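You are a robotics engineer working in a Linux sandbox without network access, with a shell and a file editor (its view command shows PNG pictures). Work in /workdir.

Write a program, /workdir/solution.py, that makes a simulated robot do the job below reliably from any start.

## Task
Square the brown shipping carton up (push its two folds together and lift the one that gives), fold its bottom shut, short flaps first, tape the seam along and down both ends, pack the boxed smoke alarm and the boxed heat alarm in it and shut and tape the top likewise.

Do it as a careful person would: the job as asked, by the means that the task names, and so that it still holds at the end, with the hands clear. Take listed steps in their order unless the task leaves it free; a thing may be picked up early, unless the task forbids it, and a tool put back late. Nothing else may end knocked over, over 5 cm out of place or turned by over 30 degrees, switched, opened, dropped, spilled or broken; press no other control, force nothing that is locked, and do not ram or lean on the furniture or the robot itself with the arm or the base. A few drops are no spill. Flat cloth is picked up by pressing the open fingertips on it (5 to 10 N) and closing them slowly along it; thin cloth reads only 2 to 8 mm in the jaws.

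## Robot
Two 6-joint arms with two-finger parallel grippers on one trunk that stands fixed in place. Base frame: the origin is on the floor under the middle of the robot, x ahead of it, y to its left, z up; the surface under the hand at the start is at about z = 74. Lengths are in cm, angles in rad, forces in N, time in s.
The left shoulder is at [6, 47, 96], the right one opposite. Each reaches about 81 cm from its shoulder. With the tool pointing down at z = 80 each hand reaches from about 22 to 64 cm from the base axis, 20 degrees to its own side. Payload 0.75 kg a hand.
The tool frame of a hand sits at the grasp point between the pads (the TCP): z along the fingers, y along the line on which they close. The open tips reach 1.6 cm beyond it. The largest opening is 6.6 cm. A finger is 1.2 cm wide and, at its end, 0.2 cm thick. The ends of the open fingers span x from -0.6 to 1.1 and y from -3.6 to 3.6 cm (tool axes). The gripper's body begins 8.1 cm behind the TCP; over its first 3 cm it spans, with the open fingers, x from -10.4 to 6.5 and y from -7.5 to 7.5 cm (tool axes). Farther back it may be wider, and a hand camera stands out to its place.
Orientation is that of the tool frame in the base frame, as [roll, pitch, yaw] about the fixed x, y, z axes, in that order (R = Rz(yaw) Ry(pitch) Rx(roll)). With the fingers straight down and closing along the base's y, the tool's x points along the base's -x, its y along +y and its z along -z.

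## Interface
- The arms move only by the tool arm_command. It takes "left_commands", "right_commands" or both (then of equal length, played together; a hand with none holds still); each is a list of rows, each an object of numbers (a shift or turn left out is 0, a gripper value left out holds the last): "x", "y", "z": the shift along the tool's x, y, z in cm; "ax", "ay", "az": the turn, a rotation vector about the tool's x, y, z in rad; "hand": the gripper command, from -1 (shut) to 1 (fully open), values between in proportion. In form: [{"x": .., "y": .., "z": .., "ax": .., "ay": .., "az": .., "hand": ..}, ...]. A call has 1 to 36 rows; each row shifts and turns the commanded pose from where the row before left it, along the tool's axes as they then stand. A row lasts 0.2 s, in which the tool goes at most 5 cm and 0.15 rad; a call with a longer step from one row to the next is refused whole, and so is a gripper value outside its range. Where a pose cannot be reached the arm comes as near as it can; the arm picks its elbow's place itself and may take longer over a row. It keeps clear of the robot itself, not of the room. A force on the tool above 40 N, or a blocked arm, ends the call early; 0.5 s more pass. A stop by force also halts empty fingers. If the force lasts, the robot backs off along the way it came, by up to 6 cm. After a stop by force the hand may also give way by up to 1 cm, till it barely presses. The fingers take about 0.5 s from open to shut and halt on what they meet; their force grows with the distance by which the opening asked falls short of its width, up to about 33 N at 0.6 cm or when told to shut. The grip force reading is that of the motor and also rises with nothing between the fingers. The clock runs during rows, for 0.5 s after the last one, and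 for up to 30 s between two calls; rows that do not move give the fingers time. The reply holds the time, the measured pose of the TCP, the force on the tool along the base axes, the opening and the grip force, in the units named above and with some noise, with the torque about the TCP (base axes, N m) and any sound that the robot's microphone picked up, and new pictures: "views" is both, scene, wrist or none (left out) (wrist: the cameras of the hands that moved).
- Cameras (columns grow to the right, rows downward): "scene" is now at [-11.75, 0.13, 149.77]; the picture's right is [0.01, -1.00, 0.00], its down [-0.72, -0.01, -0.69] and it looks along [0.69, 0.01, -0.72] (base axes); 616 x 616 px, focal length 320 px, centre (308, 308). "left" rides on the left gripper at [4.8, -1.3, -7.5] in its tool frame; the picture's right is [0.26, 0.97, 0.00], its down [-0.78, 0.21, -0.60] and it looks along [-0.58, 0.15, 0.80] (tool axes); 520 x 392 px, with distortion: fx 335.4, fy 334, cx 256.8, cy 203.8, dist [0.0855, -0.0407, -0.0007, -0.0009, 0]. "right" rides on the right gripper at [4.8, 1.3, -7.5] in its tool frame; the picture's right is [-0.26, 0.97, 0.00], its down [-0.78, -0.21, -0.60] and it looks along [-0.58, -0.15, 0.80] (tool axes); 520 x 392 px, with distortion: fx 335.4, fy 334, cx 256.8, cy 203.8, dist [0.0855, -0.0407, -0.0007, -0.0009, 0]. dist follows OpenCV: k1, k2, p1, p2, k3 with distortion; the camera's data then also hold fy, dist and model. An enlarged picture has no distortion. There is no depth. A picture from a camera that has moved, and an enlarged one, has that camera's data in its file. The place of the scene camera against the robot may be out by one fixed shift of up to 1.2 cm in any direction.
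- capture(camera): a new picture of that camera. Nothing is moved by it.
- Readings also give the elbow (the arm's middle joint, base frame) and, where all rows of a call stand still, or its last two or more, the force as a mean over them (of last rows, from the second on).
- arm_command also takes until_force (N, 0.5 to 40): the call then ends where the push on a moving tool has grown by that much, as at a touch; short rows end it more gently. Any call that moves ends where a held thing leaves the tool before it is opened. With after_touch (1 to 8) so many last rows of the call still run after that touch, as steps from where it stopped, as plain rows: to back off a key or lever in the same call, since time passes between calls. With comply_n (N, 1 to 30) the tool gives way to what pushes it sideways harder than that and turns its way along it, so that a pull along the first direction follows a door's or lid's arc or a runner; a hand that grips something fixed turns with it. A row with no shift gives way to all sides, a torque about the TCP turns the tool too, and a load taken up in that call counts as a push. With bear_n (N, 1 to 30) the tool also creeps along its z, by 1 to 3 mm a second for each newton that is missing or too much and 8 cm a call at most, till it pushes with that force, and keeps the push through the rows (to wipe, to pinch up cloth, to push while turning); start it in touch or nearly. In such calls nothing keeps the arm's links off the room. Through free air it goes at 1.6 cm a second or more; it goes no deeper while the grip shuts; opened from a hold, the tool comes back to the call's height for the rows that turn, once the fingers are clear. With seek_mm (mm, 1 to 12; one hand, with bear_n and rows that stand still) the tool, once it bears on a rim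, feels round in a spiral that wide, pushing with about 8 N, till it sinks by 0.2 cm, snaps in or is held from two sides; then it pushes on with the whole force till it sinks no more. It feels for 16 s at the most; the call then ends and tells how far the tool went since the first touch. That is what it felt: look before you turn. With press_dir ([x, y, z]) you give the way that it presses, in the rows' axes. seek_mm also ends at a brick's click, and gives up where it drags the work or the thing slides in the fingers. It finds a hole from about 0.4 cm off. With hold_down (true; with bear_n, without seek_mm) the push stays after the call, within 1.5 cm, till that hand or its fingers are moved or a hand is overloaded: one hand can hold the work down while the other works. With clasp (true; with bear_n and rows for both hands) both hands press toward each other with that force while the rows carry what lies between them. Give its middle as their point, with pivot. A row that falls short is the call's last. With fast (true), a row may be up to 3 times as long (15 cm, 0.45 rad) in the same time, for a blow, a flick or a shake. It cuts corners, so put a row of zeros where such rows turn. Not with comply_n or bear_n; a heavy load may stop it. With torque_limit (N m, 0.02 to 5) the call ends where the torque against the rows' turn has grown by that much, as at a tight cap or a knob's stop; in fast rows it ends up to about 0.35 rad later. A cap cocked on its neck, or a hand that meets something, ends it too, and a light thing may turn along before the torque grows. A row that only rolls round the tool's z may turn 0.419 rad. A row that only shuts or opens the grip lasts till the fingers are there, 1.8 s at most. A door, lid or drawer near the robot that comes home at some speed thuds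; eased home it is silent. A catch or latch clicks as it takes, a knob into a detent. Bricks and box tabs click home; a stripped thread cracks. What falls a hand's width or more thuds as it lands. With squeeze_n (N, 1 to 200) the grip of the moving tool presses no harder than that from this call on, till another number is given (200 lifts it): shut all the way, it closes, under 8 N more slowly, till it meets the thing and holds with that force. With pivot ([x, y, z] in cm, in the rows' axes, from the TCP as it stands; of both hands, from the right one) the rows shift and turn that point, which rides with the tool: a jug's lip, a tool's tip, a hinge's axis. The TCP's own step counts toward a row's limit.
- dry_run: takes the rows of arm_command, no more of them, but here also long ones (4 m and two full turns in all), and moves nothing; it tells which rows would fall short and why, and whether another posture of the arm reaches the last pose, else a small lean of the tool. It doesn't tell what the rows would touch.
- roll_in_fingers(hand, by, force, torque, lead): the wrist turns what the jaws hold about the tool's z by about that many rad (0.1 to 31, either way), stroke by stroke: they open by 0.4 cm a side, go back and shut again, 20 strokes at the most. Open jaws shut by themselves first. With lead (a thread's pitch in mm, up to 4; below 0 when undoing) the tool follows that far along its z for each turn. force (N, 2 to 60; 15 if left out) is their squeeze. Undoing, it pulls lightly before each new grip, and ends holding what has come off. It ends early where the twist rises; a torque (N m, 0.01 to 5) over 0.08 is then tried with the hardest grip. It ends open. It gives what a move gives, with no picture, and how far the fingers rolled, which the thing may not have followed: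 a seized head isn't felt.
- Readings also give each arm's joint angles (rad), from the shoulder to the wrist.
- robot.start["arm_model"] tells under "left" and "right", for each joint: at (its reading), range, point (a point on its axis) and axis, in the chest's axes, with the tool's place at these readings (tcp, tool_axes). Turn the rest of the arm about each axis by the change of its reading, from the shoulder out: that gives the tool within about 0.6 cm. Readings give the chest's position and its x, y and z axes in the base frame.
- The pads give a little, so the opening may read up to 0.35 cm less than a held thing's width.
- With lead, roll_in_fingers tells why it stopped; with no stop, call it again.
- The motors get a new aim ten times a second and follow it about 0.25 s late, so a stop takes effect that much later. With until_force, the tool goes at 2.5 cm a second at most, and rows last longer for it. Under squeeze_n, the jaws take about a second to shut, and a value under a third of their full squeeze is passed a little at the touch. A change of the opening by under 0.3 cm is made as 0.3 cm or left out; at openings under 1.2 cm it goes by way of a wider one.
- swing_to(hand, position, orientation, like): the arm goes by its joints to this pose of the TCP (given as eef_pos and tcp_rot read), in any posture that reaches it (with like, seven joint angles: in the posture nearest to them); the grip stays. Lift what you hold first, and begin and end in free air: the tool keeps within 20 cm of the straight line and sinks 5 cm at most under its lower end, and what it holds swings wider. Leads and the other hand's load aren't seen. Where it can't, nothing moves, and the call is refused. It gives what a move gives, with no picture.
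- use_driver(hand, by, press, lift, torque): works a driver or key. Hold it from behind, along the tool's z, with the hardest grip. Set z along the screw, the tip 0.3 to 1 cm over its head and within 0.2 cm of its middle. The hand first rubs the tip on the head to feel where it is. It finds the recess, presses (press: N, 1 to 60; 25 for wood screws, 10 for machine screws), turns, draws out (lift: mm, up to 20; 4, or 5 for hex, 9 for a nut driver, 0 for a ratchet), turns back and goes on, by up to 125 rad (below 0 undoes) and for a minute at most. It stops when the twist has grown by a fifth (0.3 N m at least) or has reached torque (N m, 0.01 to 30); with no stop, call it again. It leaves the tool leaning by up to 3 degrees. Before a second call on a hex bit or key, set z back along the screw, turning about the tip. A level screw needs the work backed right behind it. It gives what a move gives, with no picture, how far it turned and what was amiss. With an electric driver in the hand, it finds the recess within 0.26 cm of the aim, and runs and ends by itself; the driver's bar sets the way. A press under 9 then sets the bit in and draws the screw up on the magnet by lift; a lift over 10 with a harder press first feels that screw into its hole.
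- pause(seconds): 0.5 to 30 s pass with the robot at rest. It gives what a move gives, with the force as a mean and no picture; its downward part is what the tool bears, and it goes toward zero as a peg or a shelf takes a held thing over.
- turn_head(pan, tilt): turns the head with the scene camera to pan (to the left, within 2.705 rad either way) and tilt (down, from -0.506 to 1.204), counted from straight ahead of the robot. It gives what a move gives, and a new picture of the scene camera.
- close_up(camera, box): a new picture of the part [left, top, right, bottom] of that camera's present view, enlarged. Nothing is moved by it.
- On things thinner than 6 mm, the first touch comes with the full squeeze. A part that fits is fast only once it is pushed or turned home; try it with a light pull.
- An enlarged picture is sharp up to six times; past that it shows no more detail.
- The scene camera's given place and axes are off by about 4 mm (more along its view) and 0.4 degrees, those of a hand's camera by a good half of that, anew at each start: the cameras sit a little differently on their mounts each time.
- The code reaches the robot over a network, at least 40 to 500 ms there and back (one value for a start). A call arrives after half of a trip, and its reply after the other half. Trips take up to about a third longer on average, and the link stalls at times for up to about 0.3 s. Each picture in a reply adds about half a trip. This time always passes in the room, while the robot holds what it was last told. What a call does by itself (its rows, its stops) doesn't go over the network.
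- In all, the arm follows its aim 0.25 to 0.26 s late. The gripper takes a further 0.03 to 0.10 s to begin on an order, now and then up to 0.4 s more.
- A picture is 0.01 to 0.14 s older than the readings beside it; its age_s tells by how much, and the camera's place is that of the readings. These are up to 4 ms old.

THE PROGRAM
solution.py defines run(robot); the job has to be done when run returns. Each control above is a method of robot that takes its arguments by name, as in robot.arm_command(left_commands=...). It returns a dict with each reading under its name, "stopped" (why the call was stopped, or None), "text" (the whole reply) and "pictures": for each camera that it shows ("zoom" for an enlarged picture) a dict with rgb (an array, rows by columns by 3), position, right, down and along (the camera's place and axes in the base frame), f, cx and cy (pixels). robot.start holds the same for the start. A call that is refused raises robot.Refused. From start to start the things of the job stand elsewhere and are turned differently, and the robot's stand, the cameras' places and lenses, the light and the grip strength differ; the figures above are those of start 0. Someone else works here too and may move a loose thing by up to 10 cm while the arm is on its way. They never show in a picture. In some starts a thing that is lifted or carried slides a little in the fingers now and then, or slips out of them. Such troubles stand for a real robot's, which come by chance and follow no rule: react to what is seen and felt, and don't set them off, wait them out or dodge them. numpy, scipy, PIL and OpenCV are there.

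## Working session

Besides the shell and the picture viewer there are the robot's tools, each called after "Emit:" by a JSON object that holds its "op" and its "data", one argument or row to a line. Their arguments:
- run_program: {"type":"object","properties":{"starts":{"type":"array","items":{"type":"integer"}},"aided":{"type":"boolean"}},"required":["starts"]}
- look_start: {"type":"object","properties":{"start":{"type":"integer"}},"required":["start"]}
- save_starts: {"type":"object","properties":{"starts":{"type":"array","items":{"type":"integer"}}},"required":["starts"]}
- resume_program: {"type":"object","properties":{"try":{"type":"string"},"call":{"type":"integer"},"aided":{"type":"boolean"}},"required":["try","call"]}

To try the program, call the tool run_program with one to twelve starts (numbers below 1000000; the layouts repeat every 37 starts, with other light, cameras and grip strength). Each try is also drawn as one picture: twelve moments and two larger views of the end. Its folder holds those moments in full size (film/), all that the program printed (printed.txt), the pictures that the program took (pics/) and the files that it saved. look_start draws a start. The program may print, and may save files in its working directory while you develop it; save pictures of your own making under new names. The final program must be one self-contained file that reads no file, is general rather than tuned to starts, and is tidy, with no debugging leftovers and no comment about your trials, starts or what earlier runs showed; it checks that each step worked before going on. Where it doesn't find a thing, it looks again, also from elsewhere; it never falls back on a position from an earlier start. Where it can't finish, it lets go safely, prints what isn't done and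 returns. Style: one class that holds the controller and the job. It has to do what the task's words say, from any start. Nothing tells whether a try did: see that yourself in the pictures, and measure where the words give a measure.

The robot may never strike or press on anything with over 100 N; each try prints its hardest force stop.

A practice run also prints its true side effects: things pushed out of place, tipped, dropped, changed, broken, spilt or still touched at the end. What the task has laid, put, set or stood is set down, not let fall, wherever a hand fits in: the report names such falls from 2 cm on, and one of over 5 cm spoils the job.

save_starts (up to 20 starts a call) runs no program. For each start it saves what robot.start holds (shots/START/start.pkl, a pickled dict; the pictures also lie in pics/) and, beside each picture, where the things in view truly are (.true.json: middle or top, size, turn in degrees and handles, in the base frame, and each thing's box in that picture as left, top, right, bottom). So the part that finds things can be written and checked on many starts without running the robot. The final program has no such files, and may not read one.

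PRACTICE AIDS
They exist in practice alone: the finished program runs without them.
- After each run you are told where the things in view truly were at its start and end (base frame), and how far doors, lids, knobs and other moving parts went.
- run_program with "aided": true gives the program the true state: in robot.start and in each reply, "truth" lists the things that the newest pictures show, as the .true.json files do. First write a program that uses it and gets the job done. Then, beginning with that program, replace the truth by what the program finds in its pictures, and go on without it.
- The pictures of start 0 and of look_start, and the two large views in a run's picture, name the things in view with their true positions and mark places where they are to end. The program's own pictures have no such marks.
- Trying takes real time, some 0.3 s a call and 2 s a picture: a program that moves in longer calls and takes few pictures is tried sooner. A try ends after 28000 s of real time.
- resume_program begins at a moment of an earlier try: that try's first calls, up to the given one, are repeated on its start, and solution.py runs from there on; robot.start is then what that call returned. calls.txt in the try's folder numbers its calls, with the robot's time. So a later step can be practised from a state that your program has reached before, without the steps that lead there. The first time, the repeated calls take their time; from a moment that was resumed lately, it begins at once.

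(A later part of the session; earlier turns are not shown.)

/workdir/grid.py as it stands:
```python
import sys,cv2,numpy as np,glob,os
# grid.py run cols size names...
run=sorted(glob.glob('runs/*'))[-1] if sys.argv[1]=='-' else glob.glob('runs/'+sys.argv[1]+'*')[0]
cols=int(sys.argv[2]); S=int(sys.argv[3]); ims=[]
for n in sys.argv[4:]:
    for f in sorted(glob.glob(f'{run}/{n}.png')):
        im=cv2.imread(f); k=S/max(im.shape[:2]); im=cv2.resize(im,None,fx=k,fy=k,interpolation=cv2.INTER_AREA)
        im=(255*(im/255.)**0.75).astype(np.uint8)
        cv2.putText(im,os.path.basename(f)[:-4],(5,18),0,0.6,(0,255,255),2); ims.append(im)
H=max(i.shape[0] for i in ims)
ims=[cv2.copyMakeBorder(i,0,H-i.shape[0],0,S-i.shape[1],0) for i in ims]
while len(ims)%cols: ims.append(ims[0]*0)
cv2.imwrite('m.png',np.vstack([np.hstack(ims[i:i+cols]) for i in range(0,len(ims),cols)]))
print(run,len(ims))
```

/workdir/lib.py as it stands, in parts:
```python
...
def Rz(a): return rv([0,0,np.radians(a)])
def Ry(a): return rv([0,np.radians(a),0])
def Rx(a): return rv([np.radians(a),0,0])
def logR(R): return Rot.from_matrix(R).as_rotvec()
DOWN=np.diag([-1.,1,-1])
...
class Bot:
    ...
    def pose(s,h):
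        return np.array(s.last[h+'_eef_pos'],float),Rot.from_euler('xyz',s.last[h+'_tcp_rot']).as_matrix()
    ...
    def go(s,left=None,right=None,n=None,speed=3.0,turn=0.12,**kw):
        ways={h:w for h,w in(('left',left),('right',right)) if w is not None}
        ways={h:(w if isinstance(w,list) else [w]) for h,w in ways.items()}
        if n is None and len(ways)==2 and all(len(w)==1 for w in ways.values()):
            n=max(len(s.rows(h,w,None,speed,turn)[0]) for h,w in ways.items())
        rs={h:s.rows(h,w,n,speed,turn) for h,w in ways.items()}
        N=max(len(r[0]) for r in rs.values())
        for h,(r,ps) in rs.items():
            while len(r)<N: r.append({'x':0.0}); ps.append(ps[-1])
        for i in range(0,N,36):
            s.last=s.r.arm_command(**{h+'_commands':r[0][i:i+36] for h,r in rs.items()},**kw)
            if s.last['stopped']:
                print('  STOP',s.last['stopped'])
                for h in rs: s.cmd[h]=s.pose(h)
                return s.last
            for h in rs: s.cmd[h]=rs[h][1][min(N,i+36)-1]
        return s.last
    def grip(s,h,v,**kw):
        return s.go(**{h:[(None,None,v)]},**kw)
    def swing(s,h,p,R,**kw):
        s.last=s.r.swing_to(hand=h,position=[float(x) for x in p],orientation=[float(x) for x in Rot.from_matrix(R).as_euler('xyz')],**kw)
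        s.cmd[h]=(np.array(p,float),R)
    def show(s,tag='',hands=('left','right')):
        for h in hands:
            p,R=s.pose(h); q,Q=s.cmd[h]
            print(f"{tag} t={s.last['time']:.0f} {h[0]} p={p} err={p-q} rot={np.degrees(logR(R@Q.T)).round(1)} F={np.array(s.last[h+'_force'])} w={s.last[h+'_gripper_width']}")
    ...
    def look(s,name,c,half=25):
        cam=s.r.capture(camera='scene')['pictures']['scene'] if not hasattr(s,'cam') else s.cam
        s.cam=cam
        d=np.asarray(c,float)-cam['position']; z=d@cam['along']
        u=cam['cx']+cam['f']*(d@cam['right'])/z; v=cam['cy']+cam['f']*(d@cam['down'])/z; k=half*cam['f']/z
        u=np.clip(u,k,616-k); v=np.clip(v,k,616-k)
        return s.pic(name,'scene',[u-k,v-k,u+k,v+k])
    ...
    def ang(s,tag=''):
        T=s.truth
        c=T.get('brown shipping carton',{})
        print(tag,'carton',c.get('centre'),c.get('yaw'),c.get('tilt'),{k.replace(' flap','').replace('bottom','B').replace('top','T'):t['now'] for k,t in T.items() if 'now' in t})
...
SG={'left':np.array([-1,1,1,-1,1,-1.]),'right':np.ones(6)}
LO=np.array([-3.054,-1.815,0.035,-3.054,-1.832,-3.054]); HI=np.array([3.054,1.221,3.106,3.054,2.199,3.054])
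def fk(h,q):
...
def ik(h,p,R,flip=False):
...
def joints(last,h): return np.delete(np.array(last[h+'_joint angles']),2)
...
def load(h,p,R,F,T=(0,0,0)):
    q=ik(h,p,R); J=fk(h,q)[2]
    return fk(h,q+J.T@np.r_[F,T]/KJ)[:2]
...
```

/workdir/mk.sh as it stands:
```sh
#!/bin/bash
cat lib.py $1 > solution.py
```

View /workdir/m.png

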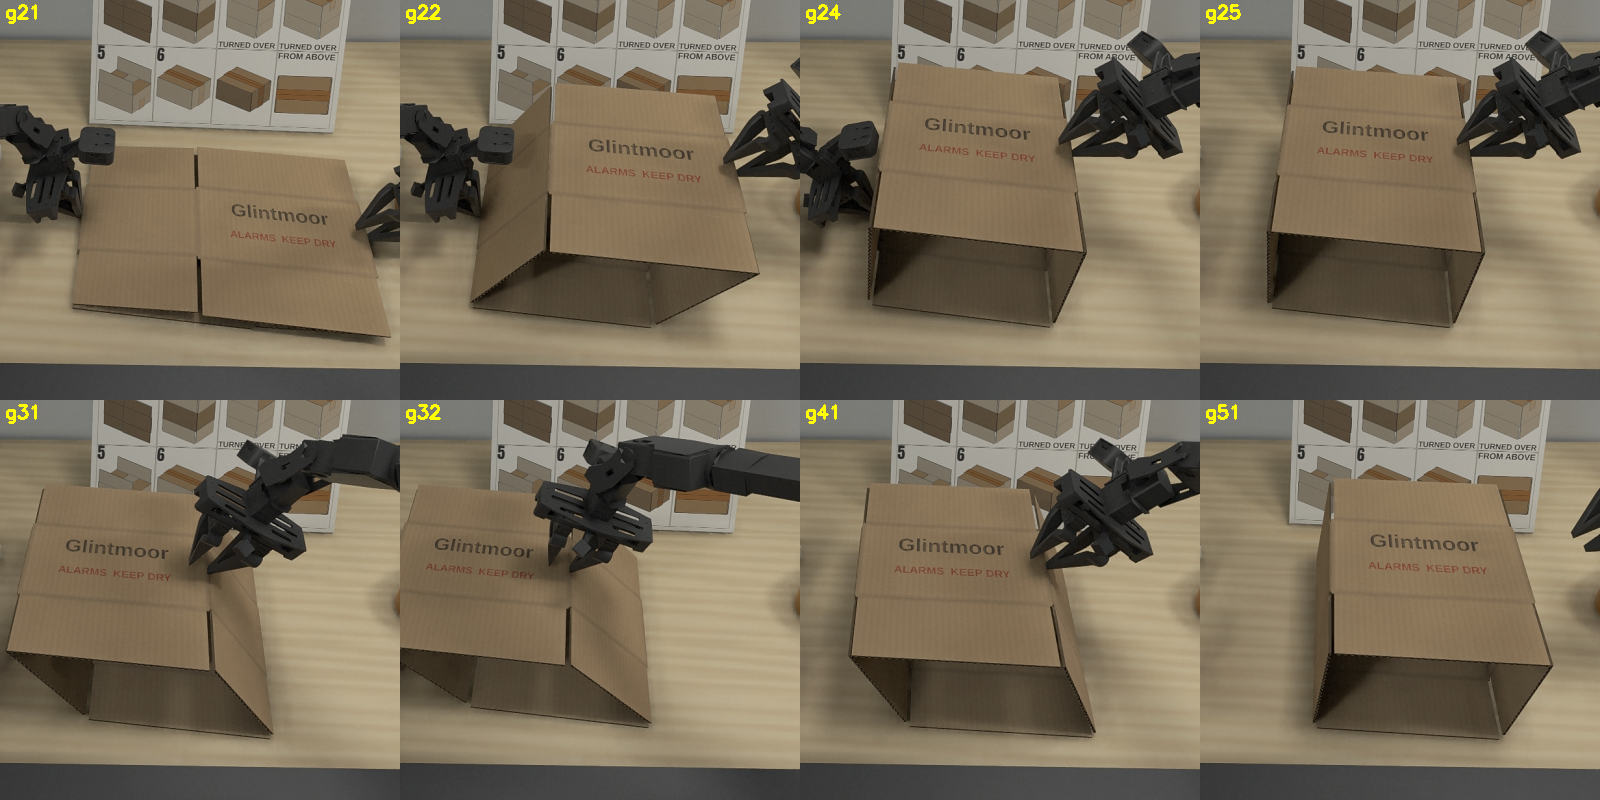

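```bash
cd /workdir; cat >> lib.py <<'E'
def jroute(b,**goal):
    """joint-interpolated way to poses"""
    qs={h:(joints(b.last,h),ik(h,g[0],g[1])) for h,g in goal.items()}
    for h,(a,q) in qs.items():
        assert q is not None and np.all(q*SG[h]>LO) and np.all(q*SG[h]<HI),(h,q)
    n=max(int(np.ceil(np.abs(q-a).max()/0.07)) for a,q in qs.values())+1
    while True:
        w={h:[fk(h,a+(q-a)*i/n)[:2]+tuple(goal[h][2:]) for i in range(1,n+1)] for h,(a,q) in qs.items()}
        ok=all(np.linalg.norm(x[0]-y[0])<4.5 and np.linalg.norm(logR(x[1].T@y[1]))<0.14 for h,l in w.items() for x,y in zip([b.cmd[h]]+l,l))
        if ok: break
        n+=3
    return b.go(**w,n=1)
def tube(b):
    T=b.truth; g=lambda n:np.array(T[n]['centre']) if n in T else None
    return g('left wall'),g('right wall'),g('brown shipping carton'),g('back wall')
E
cat > e9.py <<'E'
def run(robot):
    b=Bot(robot)
    def rep(k,c=(38,-8,86),half=28):
        b.look('g%s'%k,c,half); b.ang(k); print('   ',b.pose('left')[0],b.pose('right')[0],b.last['left_force'],b.last['right_force'])
    c=np.array([40.9,-17.1,82.85]); K=Rz(-3)
    def hands(c,K,rot,gap,F=0,g=35):
        out={}
        for h,s in(('left',1),('right',-1)):
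            R=K@Ry(rot-45)@Rx(-s*(90-g))@Rz(-s*90)@DOWN
            n=K[:,1]*s
            tipc=np.array([0.6,0,1.6])
            out[h]=load(h,c+n*(12.35+gap)-R@[-0.6,0,1.6],R,-n*F)+(1,)
        return out
    for r in (0,45,90): print({h:ik(h,*v[:2]) for h,v in hands(np.array([38,-8,93]),K,r,0).items()})
    b.go(right=(b.cmd['right'][0]+[0,-3,8],None))
    jroute(b,**hands(c+[0,0,16],K,0,4))
    b.go(**hands(c,K,0,3)); b.go(**hands(c,K,0,0),speed=1); rep('0')
    b.go(**hands(c,K,0,0,7),n=4); rep('1')
    c1=np.array([38,-8,94.])
    b.go(**hands(c+[0,0,11],K,0,0,7),speed=1.5); b.go(**hands(c1,np.eye(3),0,0,7),speed=1.5); rep('2')
    w=[hands(c1,np.eye(3),r,0,7) for r in np.linspace(0,90,19)[1:]]
    b.go(**{h:[x[h] for x in w] for h in('left','right')},n=1); rep('3')
    c2=np.array([38,-8,74+14.8])
    b.go(**hands(c2,np.eye(3),90,0,7),speed=1); rep('4')
    b.go(**hands(c2,np.eye(3),90,0,0),n=3); b.go(**hands(c2,np.eye(3),90,4,0),speed=1); rep('5')
    print(tube(b))
E
./mk.sh e9.py
```

```text
(no output)
```

Emit:
{"op": "resume_program", "data": {
  "try": "020_start15",
  "call": 50,
  "aided": true
}}

```text
start 15: the program ran to its end; ended at 135 s after 19 calls; force stops 0; side effects: none; picture: runs/021_start15/film.png
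truly, at the start (base frame, cm): brown shipping carton middle [42.2, -13.6, 74.2], turned -95.0 degrees; boxed smoke alarm middle [35.0, 18.5, 79.2], turned -89.0 degrees; brown shipping carton inside top [36.5, -13.0, 82.8], turned -95.0 degrees; boxed heat alarm middle [52.0, 17.8, 79.2], turned -13.0 degrees; brown shipping carton left bottom flap middle [32.3, -9.1, 74.9], turned to 0.0 degrees (shut 90.0, open 0.0); brown shipping carton front bottom flap middle [31.6, -12.5, 74.2], turned to 0.0 degrees (shut 90.0, open 0.0); brown shipping carton left wall middle [42.5, -10.1, 74.9], turned to 2.0 degrees (shut 90.0, open 0.0); brown shipping carton back bottom flap middle [30.0, -29.5, 75.2], turned to 0.0 degrees (shut 90.0, open 0.0); brown shipping carton back wall middle [40.6, -30.5, 75.2], turned to 178.0 degrees (shut 90.0, open 0.0); brown shipping carton left top flap middle [52.7, -11.0, 74.9], turned to 0.0 degrees (shut 90.0, open 0.0); brown shipping carton front top flap middle [52.8, -14.6, 74.2], turned to 0.0 degrees (shut 90.0, open 0.0); brown shipping carton back top flap middle [51.2, -31.5, 75.2], turned to 0.0 degrees (shut 90.0, open 0.0)
truly, at the end (base frame, cm): brown shipping carton middle [40.9, -16.5, 74.2], turned -93.0 degrees; boxed smoke alarm middle [35.0, 18.5, 79.2], turned -88.0 degrees; boxed heat alarm middle [52.0, 17.8, 79.2], turned -13.0 degrees; brown shipping carton back wall middle [40.9, -17.7, 91.5], turned to 94.1 degrees (shut 90.0, open 0.0); brown shipping carton back bottom flap middle [30.3, -17.2, 91.5], turned to 0.0 degrees (shut 90.0, open 0.0); brown shipping carton back top flap middle [51.5, -18.3, 91.5], turned to 0.0 degrees (shut 90.0, open 0.0); brown shipping carton right wall middle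 [40.3, -29.3, 82.8], turned to 85.9 degrees (shut 90.0, open 0.0); brown shipping carton right bottom flap middle [30.1, -28.8, 82.8], turned to -0.0 degrees (shut 90.0, open 0.0); brown shipping carton right top flap middle [50.5, -29.8, 82.8], turned to -0.0 degrees (shut 90.0, open 0.0); brown shipping carton left wall middle [41.5, -5.0, 82.9], turned to 85.9 degrees (shut 90.0, open 0.0); brown shipping carton left bottom flap middle [31.3, -4.4, 82.9], turned to 0.0 degrees (shut 90.0, open 0.0); brown shipping carton left top flap middle [51.7, -5.5, 82.9], turned to 0.0 degrees (shut 90.0, open 0.0); brown shipping carton front bottom flap middle [30.3, -16.0, 74.2], turned to 0.1 degrees (shut 90.0, open 0.0); brown shipping carton front top flap middle [51.6, -17.1, 74.2], turned to 0.2 degrees (shut 90.0, open 0.0); red tape gun middle [42.4, -53.8, 76.9], turned 5.0 degrees; carton leaflet middle [72.9, -21.8, 87.3], turned -92.0 degrees
truly, parts that move: brown shipping carton left bottom flap turns from 90 (shut) to 0 (open) degrees: 0 at the start, 0 to 0 on the way, 0 at the end; brown shipping carton front bottom flap turns from 90 (shut) to 0 (open) degrees: 0 at the start, 0 to 0.1 on the way, 0.1 at the end; brown shipping carton left wall turns from 90 (shut) to 0 (open) degrees: 2 at the start, 2 to 135 on the way, 85.9 at the end; brown shipping carton back bottom flap turns from 90 (shut) to 0 (open) degrees: 0 at the start, 0 to 0 on the way, 0 at the end; brown shipping carton back wall turns from 90 (shut) to 0 (open) degrees: 178 at the start, 45 to 178 on the way, 94.1 at the end; brown shipping carton left top flap turns from 90 (shut) to 0 (open) degrees: 0 at the start, 0 to 0 on the way, 0 at the end; brown shipping carton front top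 flap turns from 90 (shut) to 0 (open) degrees: 0 at the start, 0 to 0.2 on the way, 0.2 at the end; brown shipping carton back top flap turns from 90 (shut) to 0 (open) degrees: 0 at the start, 0 to 0 on the way, 0 at the end
{'left': array([0.77, 0.29, 2.09, 2.32, 0.5 , 2.84]), 'right': array([0.39, 0.02, 2.51, 2.13, 0.73, 2.82])}
{'left': array([ 0.63,  0.38,  1.78,  1.25,  0.81, -1.84]), 'right': array([ 0.28,  0.12,  2.19,  1.26,  0.95, -2.11])}
{'left': array([ 0.54,  0.65,  1.44,  1.21,  1.35, -1.16]), 'right': array([ 0.21,  0.4 ,  1.89,  1.13,  1.44, -1.42])}
0 carton [40.9, -16.5, 74.2] -93.0 0 {'left wall': 85.9, 'back wall': 94.1, 'right wall': 85.9, 'left B': 0.0, 'left T': 0.0, 'right B': -0.0, 'back B': 0.0, 'right T': -0.0, 'back T': 0.0, 'front B': 0.1, 'front T': 0.2}
    [41.63 -1.93 96.38] [ 39.89 -32.13  98.9 ] [-5.7, 9.2, 1.6] [4.7, -1.7, 1.1]
1 carton [40.9, -16.5, 74.2] -93.0 0 {'left wall': 85.9, 'back wall': 94.1, 'right wall': 85.9, 'left B': 0.0, 'back B': 0.0, 'right B': -0.0, 'left T': 0.0, 'back T': 0.0, 'right T': -0.0, 'front B': 0.1, 'front T': 0.2}
    [40.04 -3.33 96.66] [ 39.33 -31.11  98.92] [-6.2, 7.7, 3.1] [-3.2, 1.4, 1.6]
2 carton [40.9, -16.5, 74.2] -93.0 0 {'back wall': 94.1, 'back B': 0.0, 'back T': 0.0, 'left B': 0.0, 'left wall': 85.9, 'right wall': 85.9, 'right B': -0.0, 'left T': 0.0, 'right T': -0.0, 'front B': 0.1, 'front T': 0.2}
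    [ 36.87   5.42 107.28] [ 36.74 -21.99 109.61] [8.6, -8.4, -0.7] [-3.7, -2.8, -3.1]
3 carton [40.9, -16.5, 74.2] -93.0 0 {'back wall': 94.1, 'back B': 0.0, 'back T': 0.0, 'left wall': 85.9, 'left B': 0.0, 'right wall': 85.9, 'right B': -0.0, 'right T': -0.0, 'left T': 0.0, 'front B': 0.1, 'front T': 0.2}
    [ 37.24   5.82 107.67] [ 37.51 -21.84 109.83] [-11.3, 5.6, -2.6] [-10.3, -1.5, -1.4]
4 carton [40.9, -16.5, 74.2] -93.0 0 {'back wall': 94.1, 'back B': 0.0, 'back T': 0.0, 'right wall': 85.9, 'left wall': 85.9, 'left B': 0.0, 'right B': -0.0, 'right T': -0.0, 'left T': 0.0, 'front B': 0.1, 'front T': 0.2}
    [ 37.3    5.77 103.07] [ 37.7  -21.85 105.15] [1.7, -1.4, 4.5] [0.6, 0.5, 4.2]
5 carton [40.9, -16.5, 74.2] -93.0 0 {'back wall': 94.1, 'back B': 0.0, 'back T': 0.0, 'right wall': 85.9, 'right B': -0.0, 'right T': -0.0, 'left wall': 85.9, 'left B': 0.0, 'left T': 0.0, 'front B': 0.1, 'front T': 0.2}
    [ 38.8   10.7  101.67] [ 38.72 -26.91 104.3 ] [11.4, -7.2, -2.9] [9.3, 1.6, -1.8]
(array([41.5, -5. , 82.9]), array([ 40.3, -29.3,  82.8]), array([ 40.9, -16.5,  74.2]), array([ 40.9, -17.7,  91.5]))
```

```bash
cd /workdir; python3 grid.py - 3 450 'g?'
```

```text
runs/021_start15 6
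```

View /workdir/m.png

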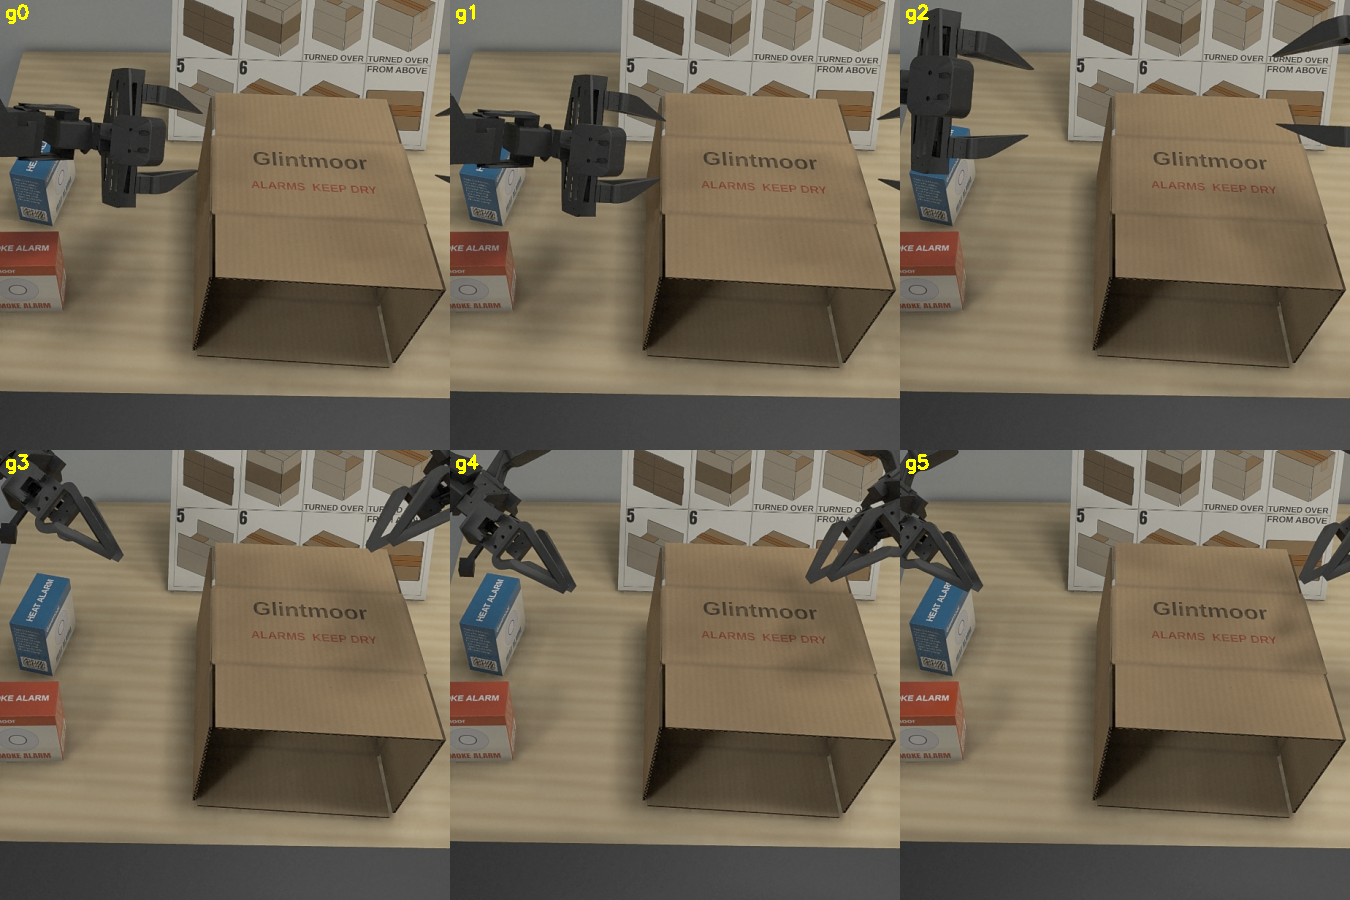

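```bash
cd /workdir; python3 - <<'E'
s=open('lib.py').read()
s=s.replace("            if s.last['stopped']:\n","            for l in s.last['text'].split('\\n'):\n                if not l.startswith(('time','left_','right_','chest','head','left joints','right joints','truth')): print('  TEXT',l[:300])\n            if s.last['stopped']:\n")
open('lib.py','w').write(s)
s=open('e9.py').read()
s=s[:s.index("    b.go(**hands(c,K,0,0,7),n=4)")]
s=s.replace("    b.go(**hands(c,K,0,3));","    b.show('j'); print(joints(b.last,'left'),joints(b.last,'right'));b.go(**hands(c,K,0,3)); b.show('k'); print(joints(b.last,'left'),joints(b.last,'right'));")
open('e9b.py','w').write(s)
E
./mk.sh e9b.py
```

```text
(no output)
```

Emit:
{"op": "resume_program", "data": {
  "try": "020_start15",
  "call": 50
}}

```text
start 15: the program ran to its end; ended at 116 s after 7 calls; force stops 0; side effects: none; picture: runs/022_start15/film.png
truly, at the start (base frame, cm): brown shipping carton middle [42.2, -13.6, 74.2], turned -95.0 degrees; boxed smoke alarm middle [35.0, 18.5, 79.2], turned -89.0 degrees; brown shipping carton inside top [36.5, -13.0, 82.8], turned -95.0 degrees; boxed heat alarm middle [52.0, 17.8, 79.2], turned -13.0 degrees; brown shipping carton left bottom flap middle [32.3, -9.1, 74.9], turned to 0.0 degrees (shut 90.0, open 0.0); brown shipping carton front bottom flap middle [31.6, -12.5, 74.2], turned to 0.0 degrees (shut 90.0, open 0.0); brown shipping carton left wall middle [42.5, -10.1, 74.9], turned to 2.0 degrees (shut 90.0, open 0.0); brown shipping carton back bottom flap middle [30.0, -29.5, 75.2], turned to 0.0 degrees (shut 90.0, open 0.0); brown shipping carton back wall middle [40.6, -30.5, 75.2], turned to 178.0 degrees (shut 90.0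, open 0.0); brown shipping carton left top flap middle [52.7, -11.0, 74.9], turned to 0.0 degrees (shut 90.0, open 0.0); brown shipping carton front top flap middle [52.8, -14.6, 74.2], turned to 0.0 degrees (shut 90.0, open 0.0); brown shipping carton back top flap middle [51.2, -31.5, 75.2], turned to 0.0 degrees (shut 90.0, open 0.0)
truly, at the end (base frame, cm): brown shipping carton middle [40.9, -16.5, 74.2], turned -93.0 degrees; boxed smoke alarm middle [35.0, 18.5, 79.2], turned -88.0 degrees; boxed heat alarm middle [52.0, 17.8, 79.2], turned -13.0 degrees; brown shipping carton left wall middle [41.5, -5.0, 82.9], turned to 85.9 degrees (shut 90.0, open 0.0); brown shipping carton back wall middle [40.9, -17.7, 91.5], turned to 94.1 degrees (shut 90.0, open 0.0); brown shipping carton right wall middle [40.3, -29.3, 82.8], turned to 85.9 degrees (shut 90.0, open 0.0); brown shipping carton left bottom flap middle [31.3, -4.4, 82.9], turned to 0.0 degrees (shut 90.0, open 0.0); brown shipping carton left top flap middle [51.7, -5.5, 82.9], turned to 0.0 degrees (shut 90.0, open 0.0); brown shipping carton right bottom flap middle [30.1, -28.8, 82.8], turned to -0.0 degrees (shut 90.0, open 0.0); brown shipping carton back bottom flap middle [30.3, -17.2, 91.5], turned to 0.0 degrees (shut 90.0, open 0.0); brown shipping carton back top flap middle [51.5, -18.3, 91.5], turned to 0.0 degrees (shut 90.0, open 0.0); brown shipping carton right top flap middle [50.5, -29.8, 82.8], turned to -0.0 degrees (shut 90.0, open 0.0); brown shipping carton front bottom flap middle [30.3, -16.0, 74.2], turned to 0.1 degrees (shut 90.0, open 0.0); brown shipping carton front top flap middle [51.6, -17.1, 74.2], turned to 0.2 degrees (shut 90.0, open 0.0); red tape gun middle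 [42.4, -53.8, 76.9], turned 5.0 degrees; carton leaflet middle [72.9, -21.8, 87.3], turned -92.0 degrees
truly, parts that move: brown shipping carton left bottom flap turns from 90 (shut) to 0 (open) degrees: 0 at the start, 0 to 0 on the way, 0 at the end; brown shipping carton front bottom flap turns from 90 (shut) to 0 (open) degrees: 0 at the start, 0 to 0.1 on the way, 0.1 at the end; brown shipping carton left wall turns from 90 (shut) to 0 (open) degrees: 2 at the start, 2 to 85.9 on the way, 85.9 at the end; brown shipping carton back bottom flap turns from 90 (shut) to 0 (open) degrees: 0 at the start, 0 to 0 on the way, 0 at the end; brown shipping carton back wall turns from 90 (shut) to 0 (open) degrees: 178 at the start, 94.1 to 178 on the way, 94.1 at the end; brown shipping carton left top flap turns from 90 (shut) to 0 (open) degrees: 0 at the start, 0 to 0 on the way, 0 at the end; brown shipping carton front top flap turns from 90 (shut) to 0 (open) degrees: 0 at the start, 0 to 0.2 on the way, 0.2 at the end; brown shipping carton back top flap turns from 90 (shut) to 0 (open) degrees: 0 at the start, 0 to 0 on the way, 0 at the end
{'left': array([0.77, 0.29, 2.09, 2.32, 0.5 , 2.84]), 'right': array([0.39, 0.02, 2.51, 2.13, 0.73, 2.82])}
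{'left': array([ 0.63,  0.38,  1.78,  1.25,  0.81, -1.84]), 'right': array([ 0.28,  0.12,  2.19,  1.26,  0.95, -2.11])}
{'left': array([ 0.54,  0.65,  1.44,  1.21,  1.35, -1.16]), 'right': array([ 0.21,  0.4 ,  1.89,  1.13,  1.44, -1.42])}
j t=112 l p=[41.66  1.15 99.05] err=[ 0.12  0.25 -0.1 ] rot=[ 0.7 -0.5 -0. ] F=[-5.1  6.5  1.6] w=6.6
j t=112 r p=[ 39.75 -35.14  99.33] err=[ 0.09 -0.08  0.18] rot=[-0.1 -0.3  0.5] F=[ 7.9 -2.8 -1.3] w=6.6
[ 0.8   0.32  1.79  1.82  0.34 -2.89] [-0.16 -0.13  2.39  1.43  1.05 -3.04]
  TEXT right hand out of reach, approached as far as the arm can: row 1 (row 1: joint 6 at its end (1 is at the shoulder); short by 2.1 cm and 0.017 rad)
k t=112 l p=[42.14  0.88 96.98] err=[ 0.65  0.98 13.83] rot=[ 0.5 -1.   0.3] F=[-0.1  0.   3.8] w=6.6
k t=112 r p=[ 39.75 -35.16  99.08] err=[ 0.04 -1.09 15.93] rot=[-0.5 -0.8  0.1] F=[ 1.4 -1.   3.3] w=6.6
[ 0.8   0.36  1.8   2.    0.35 -3.08] [-0.16 -0.13  2.4   1.45  1.04 -3.06]
0 carton None None None {}
    [41.64 -1.89 96.34] [ 39.88 -32.15  98.94] [-5.5, 8.5, 1.2] [3.4, -2.2, 2.2]
```

```bash
cd /workdir
python3 - <<'E'
s=open('lib.py').read()
s=s.replace("            if s.last['stopped']:\n","            if s.last['stopped'] or 'out of reach' in s.last['text']:\n")
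s+='''
def margin(h,path,flip):
    m=9; prev=None
    for w in path:
        q=ik(h,w[0],w[1],flip)
        if q is None: return -9
        a=q*SG[h]; m=min(m,(a-LO).min(),(HI-a).min())
        if prev is not None and np.abs(q-prev).max()>3: return -5
        prev=q
    return m
def enter(b,h,path):
    ms=[margin(h,path,f) for f in(False,True)]; f=ms[1]>ms[0]; print('enter',h,np.array(ms))
    q=ik(h,path[0][0],path[0][1],f)
    b.swing(h,path[0][0],path[0][1],like=[float(x) for x in np.insert(q,2,0)])
    if len(path[0])>2: b.grip(h,path[0][2])
def both(b,ws,**kw):
    return b.go(**{h:[x[h] for x in ws] for h in ws[0]},**kw)
'''
open('lib.py','w').write(s)
s=open('e9.py').read()
s=s.replace("    jroute(b,**hands(c+[0,0,16],K,0,4))\n","""    ws=[hands(c+[0,0,16],K,0,4),hands(c,K,0,0)]+[hands(np.array([38,-8,94]),K,r,0) for r in(0,30,60,90)]
    for h in('left','right'): enter(b,h,[w[h] for w in ws])
""").replace("    for r in (0,45,90): print","    #")
open('e9.py','w').write(s)
E
./mk.sh e9.py
```

```text
(no output)
```

Emit:
{"op": "resume_program", "data": {
  "try": "020_start15",
  "call": 50,
  "aided": true
}}

```text
start 15: the program ran to its end; ended at 136 s after 21 calls; force stops 3, the hardest at 48 N; side effects: none; picture: runs/023_start15/film.png
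truly, at the start (base frame, cm): brown shipping carton middle [42.2, -13.6, 74.2], turned -95.0 degrees; boxed smoke alarm middle [35.0, 18.5, 79.2], turned -89.0 degrees; brown shipping carton inside top [36.5, -13.0, 82.8], turned -95.0 degrees; boxed heat alarm middle [52.0, 17.8, 79.2], turned -13.0 degrees; brown shipping carton left bottom flap middle [32.3, -9.1, 74.9], turned to 0.0 degrees (shut 90.0, open 0.0); brown shipping carton front bottom flap middle [31.6, -12.5, 74.2], turned to 0.0 degrees (shut 90.0, open 0.0); brown shipping carton left wall middle [42.5, -10.1, 74.9], turned to 2.0 degrees (shut 90.0, open 0.0); brown shipping carton back bottom flap middle [30.0, -29.5, 75.2], turned to 0.0 degrees (shut 90.0, open 0.0); brown shipping carton back wall middle [40.6, -30.5, 75.2], turned to 178.0 degrees (shut 90.0, open 0.0); brown shipping carton left top flap middle [52.7, -11.0, 74.9], turned to 0.0 degrees (shut 90.0, open 0.0); brown shipping carton front top flap middle [52.8, -14.6, 74.2], turned to 0.0 degrees (shut 90.0, open 0.0); brown shipping carton back top flap middle [51.2, -31.5, 75.2], turned to 0.0 degrees (shut 90.0, open 0.0)
truly, at the end (base frame, cm): brown shipping carton middle [38.2, -13.1, 74.2], turned -93.0 degrees; boxed smoke alarm middle [35.0, 18.5, 79.2], turned -88.0 degrees; boxed heat alarm middle [52.0, 17.8, 79.2], turned -13.0 degrees; brown shipping carton back wall middle [38.2, -13.1, 91.5], turned to 90.0 degrees (shut 90.0, open 0.0); brown shipping carton left wall middle [38.8, -0.9, 82.9], turned to 90.0 degrees (shut 90.0, open 0.0); brown shipping carton right wall middle [37.6, -25.3, 82.9], turned to 90.0 degrees (shut 90.0, open 0.0); brown shipping carton back top flap middle [48.8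, -13.6, 91.5], turned to 0.0 degrees (shut 90.0, open 0.0); brown shipping carton left bottom flap middle [28.6, -0.4, 82.9], turned to 0.0 degrees (shut 90.0, open 0.0); brown shipping carton back bottom flap middle [27.6, -12.6, 91.5], turned to 0.0 degrees (shut 90.0, open 0.0); brown shipping carton left top flap middle [49.0, -1.5, 82.9], turned to 0.0 degrees (shut 90.0, open 0.0); brown shipping carton right top flap middle [47.8, -25.8, 82.8], turned to -0.0 degrees (shut 90.0, open 0.0); brown shipping carton right bottom flap middle [27.3, -24.8, 82.8], turned to -0.0 degrees (shut 90.0, open 0.0); brown shipping carton front top flap middle [48.8, -13.7, 74.3], turned to 1.1 degrees (shut 90.0, open 0.0); brown shipping carton front bottom flap middle [27.6, -12.6, 74.2], turned to 0.4 degrees (shut 90.0, open 0.0); carton leaflet middle [72.9, -21.8, 87.3], turned -92.0 degrees; red tape gun middle [42.4, -53.8, 76.9], turned 5.0 degrees
truly, parts that move: brown shipping carton left bottom flap turns from 90 (shut) to 0 (open) degrees: 0 at the start, 0 to 0 on the way, 0 at the end; brown shipping carton front bottom flap turns from 90 (shut) to 0 (open) degrees: 0 at the start, 0 to 0.4 on the way, 0.4 at the end; brown shipping carton left wall turns from 90 (shut) to 0 (open) degrees: 2 at the start, 2 to 112.4 on the way, 90 at the end; brown shipping carton back bottom flap turns from 90 (shut) to 0 (open) degrees: 0 at the start, 0 to 0 on the way, 0 at the end; brown shipping carton back wall turns from 90 (shut) to 0 (open) degrees: 178 at the start, 67.6 to 178 on the way, 90 at the end; brown shipping carton left top flap turns from 90 (shut) to 0 (open) degrees: 0 at the start, 0 to 0 on the way, 0 at the end; brown shipping carton front top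 flap turns from 90 (shut) to 0 (open) degrees: 0 at the start, 0 to 2 on the way, 1.1 at the end; brown shipping carton back top flap turns from 90 (shut) to 0 (open) degrees: 0 at the start, 0 to 0 on the way, 0 at the end
4.7] [-5.2, -5.3, 0.9]
2 carton [39.1, -13.8, 74.5] -93.0 1 {'left wall': 112.2, 'right wall': 112.2, 'left B': 0.0, 'back wall': 67.8, 'right B': -0.0, 'back B': 0.0, 'left T': 0.0, 'right T': -0.0, 'back T': 0.0, 'front B': 0.1, 'front T': 0.2}
    [36.73  5.37 92.61] [ 36.75 -21.45  93.74] [8.2, -7.4, -5.7] [-3.9, -5.4, 0.7]
3 carton [38.3, -13.1, 74.2] -93.0 0 {'back wall': 88.1, 'left wall': 91.9, 'right wall': 91.9, 'back T': 0.0, 'back B': 0.0, 'left B': 0.0, 'right T': -0.0, 'left T': 0.0, 'right B': -0.0, 'front T': 0.2, 'front B': 0.1}
    [36.73  5.09 93.69] [ 38.79 -21.16  95.69] [-10.2, 4.9, 1.4] [1.1, -0.7, 17.1]
  TEXT stops so far: 1, the hardest at 40 N
  TEXT stopped in row 5 (right hand): the force on the tool passed its limit at 40 N (the readings are from after the stop); the commanded pose is now the measured one
  STOP stopped in row 5 (right hand): the force on the tool passed its limit at 40 N (the readings are from after the stop); the commanded pose is now the measured one
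4 carton [38.3, -13.1, 74.2] -93.0 0 {'left wall': 96.9, 'back wall': 83.1, 'left B': 0.0, 'right wall': 96.9, 'back T': 0.0, 'back B': 0.0, 'left T': 0.0, 'right T': -0.0, 'right B': -0.0, 'front T': 0.2, 'front B': 0.1}
    [36.87  5.   90.64] [ 38.54 -19.88  95.5 ] [3.8, -2.4, -5.9] [1.1, 1.7, 0.5]
  TEXT stops so far: 2, the hardest at 48 N
  TEXT stopped in row 3 (right hand): the force on the tool passed its limit at 48 N (the readings are from after the stop); the commanded pose is now the measured one
  STOP stopped in row 3 (right hand): the force on the tool passed its limit at 48 N (the readings are from after the stop); the commanded pose is now the measured one
  TEXT stops so far: 3, the hardest at 48 N
  TEXT stopped in row 8 (right hand): the force on the tool passed its limit at 46 N (the readings are from after the stop); the commanded pose is now the measured one
  STOP stopped in row 8 (right hand): the force on the tool passed its limit at 46 N (the readings are from after the stop); the commanded pose is now the measured one
5 carton [38.2, -13.1, 74.2] -93.0 0 {'back wall': 90.0, 'left wall': 90.0, 'right wall': 90.0, 'back T': 0.0, 'left B': 0.0, 'back B': 0.0, 'left T': 0.0, 'right T': -0.0, 'right B': -0.0, 'front T': 1.1, 'front B': 0.4}
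    [37.76  8.24 89.09] [ 38.91 -22.23  95.61] [-5.7, 3.7, 0.4] [-0.4, -1.6, 2.8]
(array([38.8, -0.9, 82.9]), array([ 37.6, -25.3,  82.9]), array([ 38.2, -13.1,  74.2]), array([ 38.2, -13.1,  91.5]))
```

```bash
cd /workdir; python3 grid.py - 3 450 'g?'
```

```text
runs/023_start15 6
```

View /workdir/m.png

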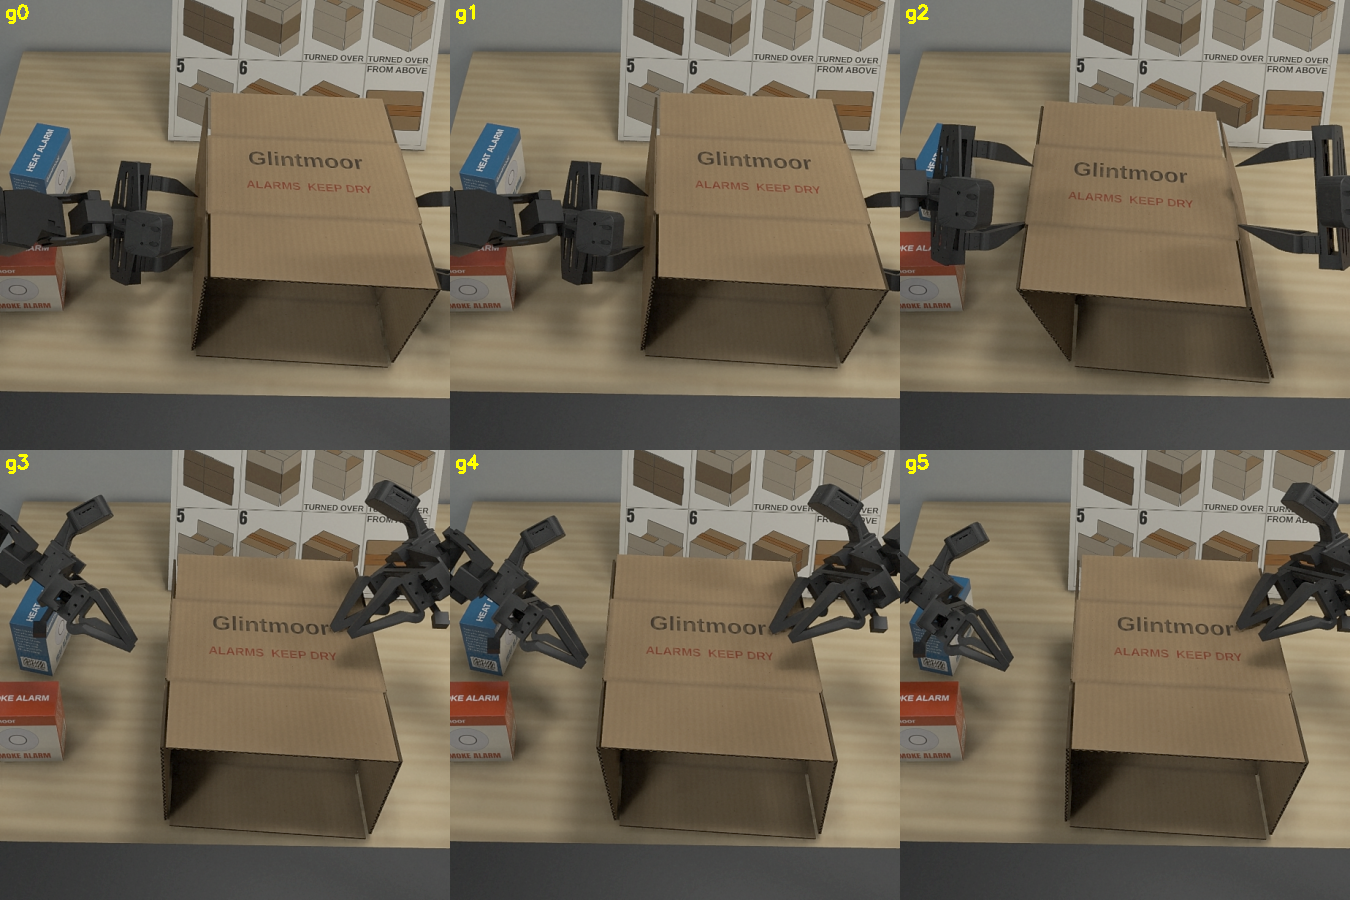

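```bash
cd /workdir; head -12 runs/023_start15/printed.txt | cut -c1-250
```

```text
enter left [-5.    0.48]
enter right [-5.    0.38]
0 carton [40.9, -16.3, 74.2] -93.0 0 {'left wall': 87.1, 'right wall': 87.1, 'right B': -0.0, 'left B': 0.0, 'left T': 0.0, 'right T': -0.0, 'back wall': 92.9, 'back B': 0.0, 'front B': 0.1, 'front T': 0.2, 'back T': 0.0}
    [41.   -2.56 82.32] [ 39.49 -31.15  82.9 ] [-5.3, 8.2, 4.8] [-5.1, -1.0, 4.3]
1 carton [40.9, -16.3, 74.2] -93.0 0 {'left wall': 87.6, 'right wall': 87.6, 'right B': -0.0, 'left B': 0.0, 'left T': 0.0, 'right T': -0.0, 'back wall': 92.4, 'back B': 0.0, 'front B': 0.1, 'front T': 0.2, 'back T': 0.0}
    [41.05 -2.74 82.35] [ 39.41 -31.03  82.84] [-4.8, 11.9, 4.7] [-5.2, -5.3, 0.9]
2 carton [39.1, -13.8, 74.5] -93.0 1 {'left wall': 112.2, 'right wall': 112.2, 'left B': 0.0, 'back wall': 67.8, 'right B': -0.0, 'back B': 0.0, 'left T': 0.0, 'right T': -0.0, 'back T': 0.0, 'front B': 0.1, 'front T': 0.2}
    [36.73  5.37 92.61] [ 36.75 -21.45  93.74] [8.2, -7.4, -5.7] [-3.9, -5.4, 0.7]
3 carton [38.3, -13.1, 74.2] -93.0 0 {'back wall': 88.1, 'left wall': 91.9, 'right wall': 91.9, 'back T': 0.0, 'back B': 0.0, 'left B': 0.0, 'right T': -0.0, 'left T': 0.0, 'right B': -0.0, 'front T': 0.2, 'front B': 0.1}
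    [36.73  5.09 93.69] [ 38.79 -21.16  95.69] [-10.2, 4.9, 1.4] [1.1, -0.7, 17.1]
  TEXT stops so far: 1, the hardest at 40 N
  TEXT stopped in row 5 (right hand): the force on the tool passed its limit at 40 N (the readings are from after the stop); the commanded pose is now the measured one
```

```bash
cd /workdir; sed -i 's/,0,7)/,0,16)/g; s/r,0,7)/r,0,16)/' e9.py; grep -n "16)" e9.py | head; ./mk.sh e9.py
```

```text
19:    b.go(**hands(c,K,0,0,16),n=4); rep('1')
21:    b.go(**hands(c+[0,0,11],K,0,0,16),speed=1.5); b.go(**hands(c1,np.eye(3),0,0,16),speed=1.5); rep('2')
22:    w=[hands(c1,np.eye(3),r,0,16) for r in np.linspace(0,90,19)[1:]]
25:    b.go(**hands(c2,np.eye(3),90,0,16),speed=1); rep('4')
```

Emit:
{"op": "resume_program", "data": {
  "try": "020_start15",
  "call": 50,
  "aided": true
}}

```text
start 15: the program ran to its end; ended at 136 s after 21 calls; force stops 3, the hardest at 47 N; side effects: shipper back top is still touched; picture: runs/024_start15/film.png
truly, at the start (base frame, cm): brown shipping carton middle [42.2, -13.6, 74.2], turned -95.0 degrees; boxed smoke alarm middle [35.0, 18.5, 79.2], turned -89.0 degrees; brown shipping carton inside top [36.5, -13.0, 82.8], turned -95.0 degrees; boxed heat alarm middle [52.0, 17.8, 79.2], turned -13.0 degrees; brown shipping carton left bottom flap middle [32.3, -9.1, 74.9], turned to 0.0 degrees (shut 90.0, open 0.0); brown shipping carton front bottom flap middle [31.6, -12.5, 74.2], turned to 0.0 degrees (shut 90.0, open 0.0); brown shipping carton left wall middle [42.5, -10.1, 74.9], turned to 2.0 degrees (shut 90.0, open 0.0); brown shipping carton back bottom flap middle [30.0, -29.5, 75.2], turned to 0.0 degrees (shut 90.0, open 0.0); brown shipping carton back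 wall middle [40.6, -30.5, 75.2], turned to 178.0 degrees (shut 90.0, open 0.0); brown shipping carton left top flap middle [52.7, -11.0, 74.9], turned to 0.0 degrees (shut 90.0, open 0.0); brown shipping carton front top flap middle [52.8, -14.6, 74.2], turned to 0.0 degrees (shut 90.0, open 0.0); brown shipping carton back top flap middle [51.2, -31.5, 75.2], turned to 0.0 degrees (shut 90.0, open 0.0)
truly, at the end (base frame, cm): brown shipping carton middle [38.0, -13.2, 74.2], turned -93.0 degrees; boxed smoke alarm middle [35.0, 18.5, 79.2], turned -88.0 degrees; boxed heat alarm middle [52.0, 17.8, 79.2], turned -13.0 degrees; brown shipping carton back wall middle [37.8, -17.2, 91.1], turned to 103.7 degrees (shut 90.0, open 0.0); brown shipping carton back top flap middle [48.4, -17.8, 91.1], turned to 0.1 degrees (shut 90.0, open 0.0); brown shipping carton left wall middle [38.5, -3.0, 82.7], turned to 76.3 degrees (shut 90.0, open 0.0); brown shipping carton right wall middle [37.3, -27.4, 82.6], turned to 76.3 degrees (shut 90.0, open 0.0); brown shipping carton back bottom flap middle [27.2, -16.7, 91.1], turned to 0.1 degrees (shut 90.0, open 0.0); brown shipping carton left bottom flap middle [28.3, -2.6, 82.7], turned to 1.4 degrees (shut 90.0, open 0.0); brown shipping carton left top flap middle [48.8, -3.6, 82.7], turned to 0.0 degrees (shut 90.0, open 0.0); brown shipping carton right bottom flap middle [27.1, -26.8, 82.6], turned to -0.0 degrees (shut 90.0, open 0.0); brown shipping carton front top flap middle [48.6, -13.8, 74.2], turned to 1.0 degrees (shut 90.0, open 0.0); brown shipping carton front bottom flap middle [27.4, -12.7, 74.2], turned to 0.4 degrees (shut 90.0, open 0.0); red tape gun middle [42.4, -53.8, 76.9], turned 5.0 degrees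; carton leaflet middle [72.9, -21.8, 87.3], turned -92.0 degrees
truly, parts that move: brown shipping carton left bottom flap turns from 90 (shut) to 0 (open) degrees: 0 at the start, 0 to 1.4 on the way, 1.4 at the end; brown shipping carton front bottom flap turns from 90 (shut) to 0 (open) degrees: 0 at the start, 0 to 0.5 on the way, 0.4 at the end; brown shipping carton left wall turns from 90 (shut) to 0 (open) degrees: 2 at the start, 2 to 129.1 on the way, 76.3 at the end; brown shipping carton back bottom flap turns from 90 (shut) to 0 (open) degrees: 0 at the start, 0 to 0.1 on the way, 0.1 at the end; brown shipping carton back wall turns from 90 (shut) to 0 (open) degrees: 178 at the start, 50.9 to 178 on the way, 103.7 at the end; brown shipping carton left top flap turns from 90 (shut) to 0 (open) degrees: 0 at the start, 0 to 0 on the way, 0 at the end; brown shipping carton front top flap turns from 90 (shut) to 0 (open) degrees: 0 at the start, 0 to 3.2 on the way, 1 at the end; brown shipping carton back top flap turns from 90 (shut) to 0 (open) degrees: 0 at the start, 0 to 0.1 on the way, 0.1 at the end
-4.2, -14.0, 3.0]
2 carton [40.2, -13.7, 78.7] -106.0 22 {'left B': 0.7, 'left wall': 129.0, 'back B': 0.0, 'right wall': 129.0, 'back wall': 51.0, 'right B': -0.0, 'right T': -0.0, 'front B': 0.1, 'back T': 0.0, 'left T': 0.0, 'front T': 0.2}
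    [35.22  3.89 93.13] [ 35.61 -20.08  93.93] [8.0, -7.6, -4.8] [-5.5, -5.9, 1.9]
3 carton [37.6, -13.3, 74.2] -94.0 0 {'back wall': 87.3, 'left wall': 92.7, 'back T': 0.1, 'back B': 0.1, 'right wall': 92.7, 'left B': 1.4, 'right T': -0.0, 'left T': 0.0, 'right B': -0.0, 'front T': 0.4, 'front B': 0.1}
    [35.37  3.69 93.91] [ 37.68 -19.62  95.81] [-10.1, 5.5, 1.4] [-1.3, -1.2, 18.1]
  TEXT stops so far: 1, the hardest at 40 N
  TEXT stopped in row 5 (right hand): the force on the tool passed its limit at 40 N (the readings are from after the stop); the commanded pose is now the measured one
  STOP stopped in row 5 (right hand): the force on the tool passed its limit at 40 N (the readings are from after the stop); the commanded pose is now the measured one
4 carton [37.6, -13.3, 74.2] -94.0 0 {'back wall': 81.7, 'left wall': 98.3, 'left B': 1.4, 'back B': 0.1, 'back T': 0.1, 'right wall': 98.3, 'left T': 0.0, 'right B': -0.0, 'right T': -0.0, 'front B': 0.1, 'front T': 0.4}
    [35.49  3.57 91.1 ] [ 37.44 -18.39  95.68] [3.0, -2.0, -4.8] [-1.5, 1.5, 1.1]
  TEXT stops so far: 2, the hardest at 47 N
  TEXT stopped in row 3 (right hand): the force on the tool passed its limit at 47 N (the readings are from after the stop); the commanded pose is now the measured one
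  STOP stopped in row 3 (right hand): the force on the tool passed its limit at 47 N (the readings are from after the stop); the commanded pose is now the measured one
  TEXT stops so far: 3, the hardest at 47 N
  TEXT stopped in row 9 (right hand): the force on the tool passed its limit at 40 N (the readings are from after the stop); the commanded pose is now the measured one
  STOP stopped in row 9 (right hand): the force on the tool passed its limit at 40 N (the readings are from after the stop); the commanded pose is now the measured one
5 carton [38.0, -13.2, 74.2] -93.0 0 {'back wall': 103.7, 'back T': 0.1, 'left wall': 76.3, 'right wall': 76.3, 'back B': 0.1, 'right T': -0.0, 'left B': 1.4, 'left T': 0.0, 'right B': -0.0, 'front T': 1.0, 'front B': 0.4}
    [37.85  8.24 89.13] [ 39.55 -23.79  95.25] [-3.1, 2.4, 0.4] [0.9, -1.4, -1.4]
(array([38.5, -3. , 82.7]), array([ 37.3, -27.4,  82.6]), array([ 38. , -13.2,  74.2]), array([ 37.8, -17.2,  91.1]))
```

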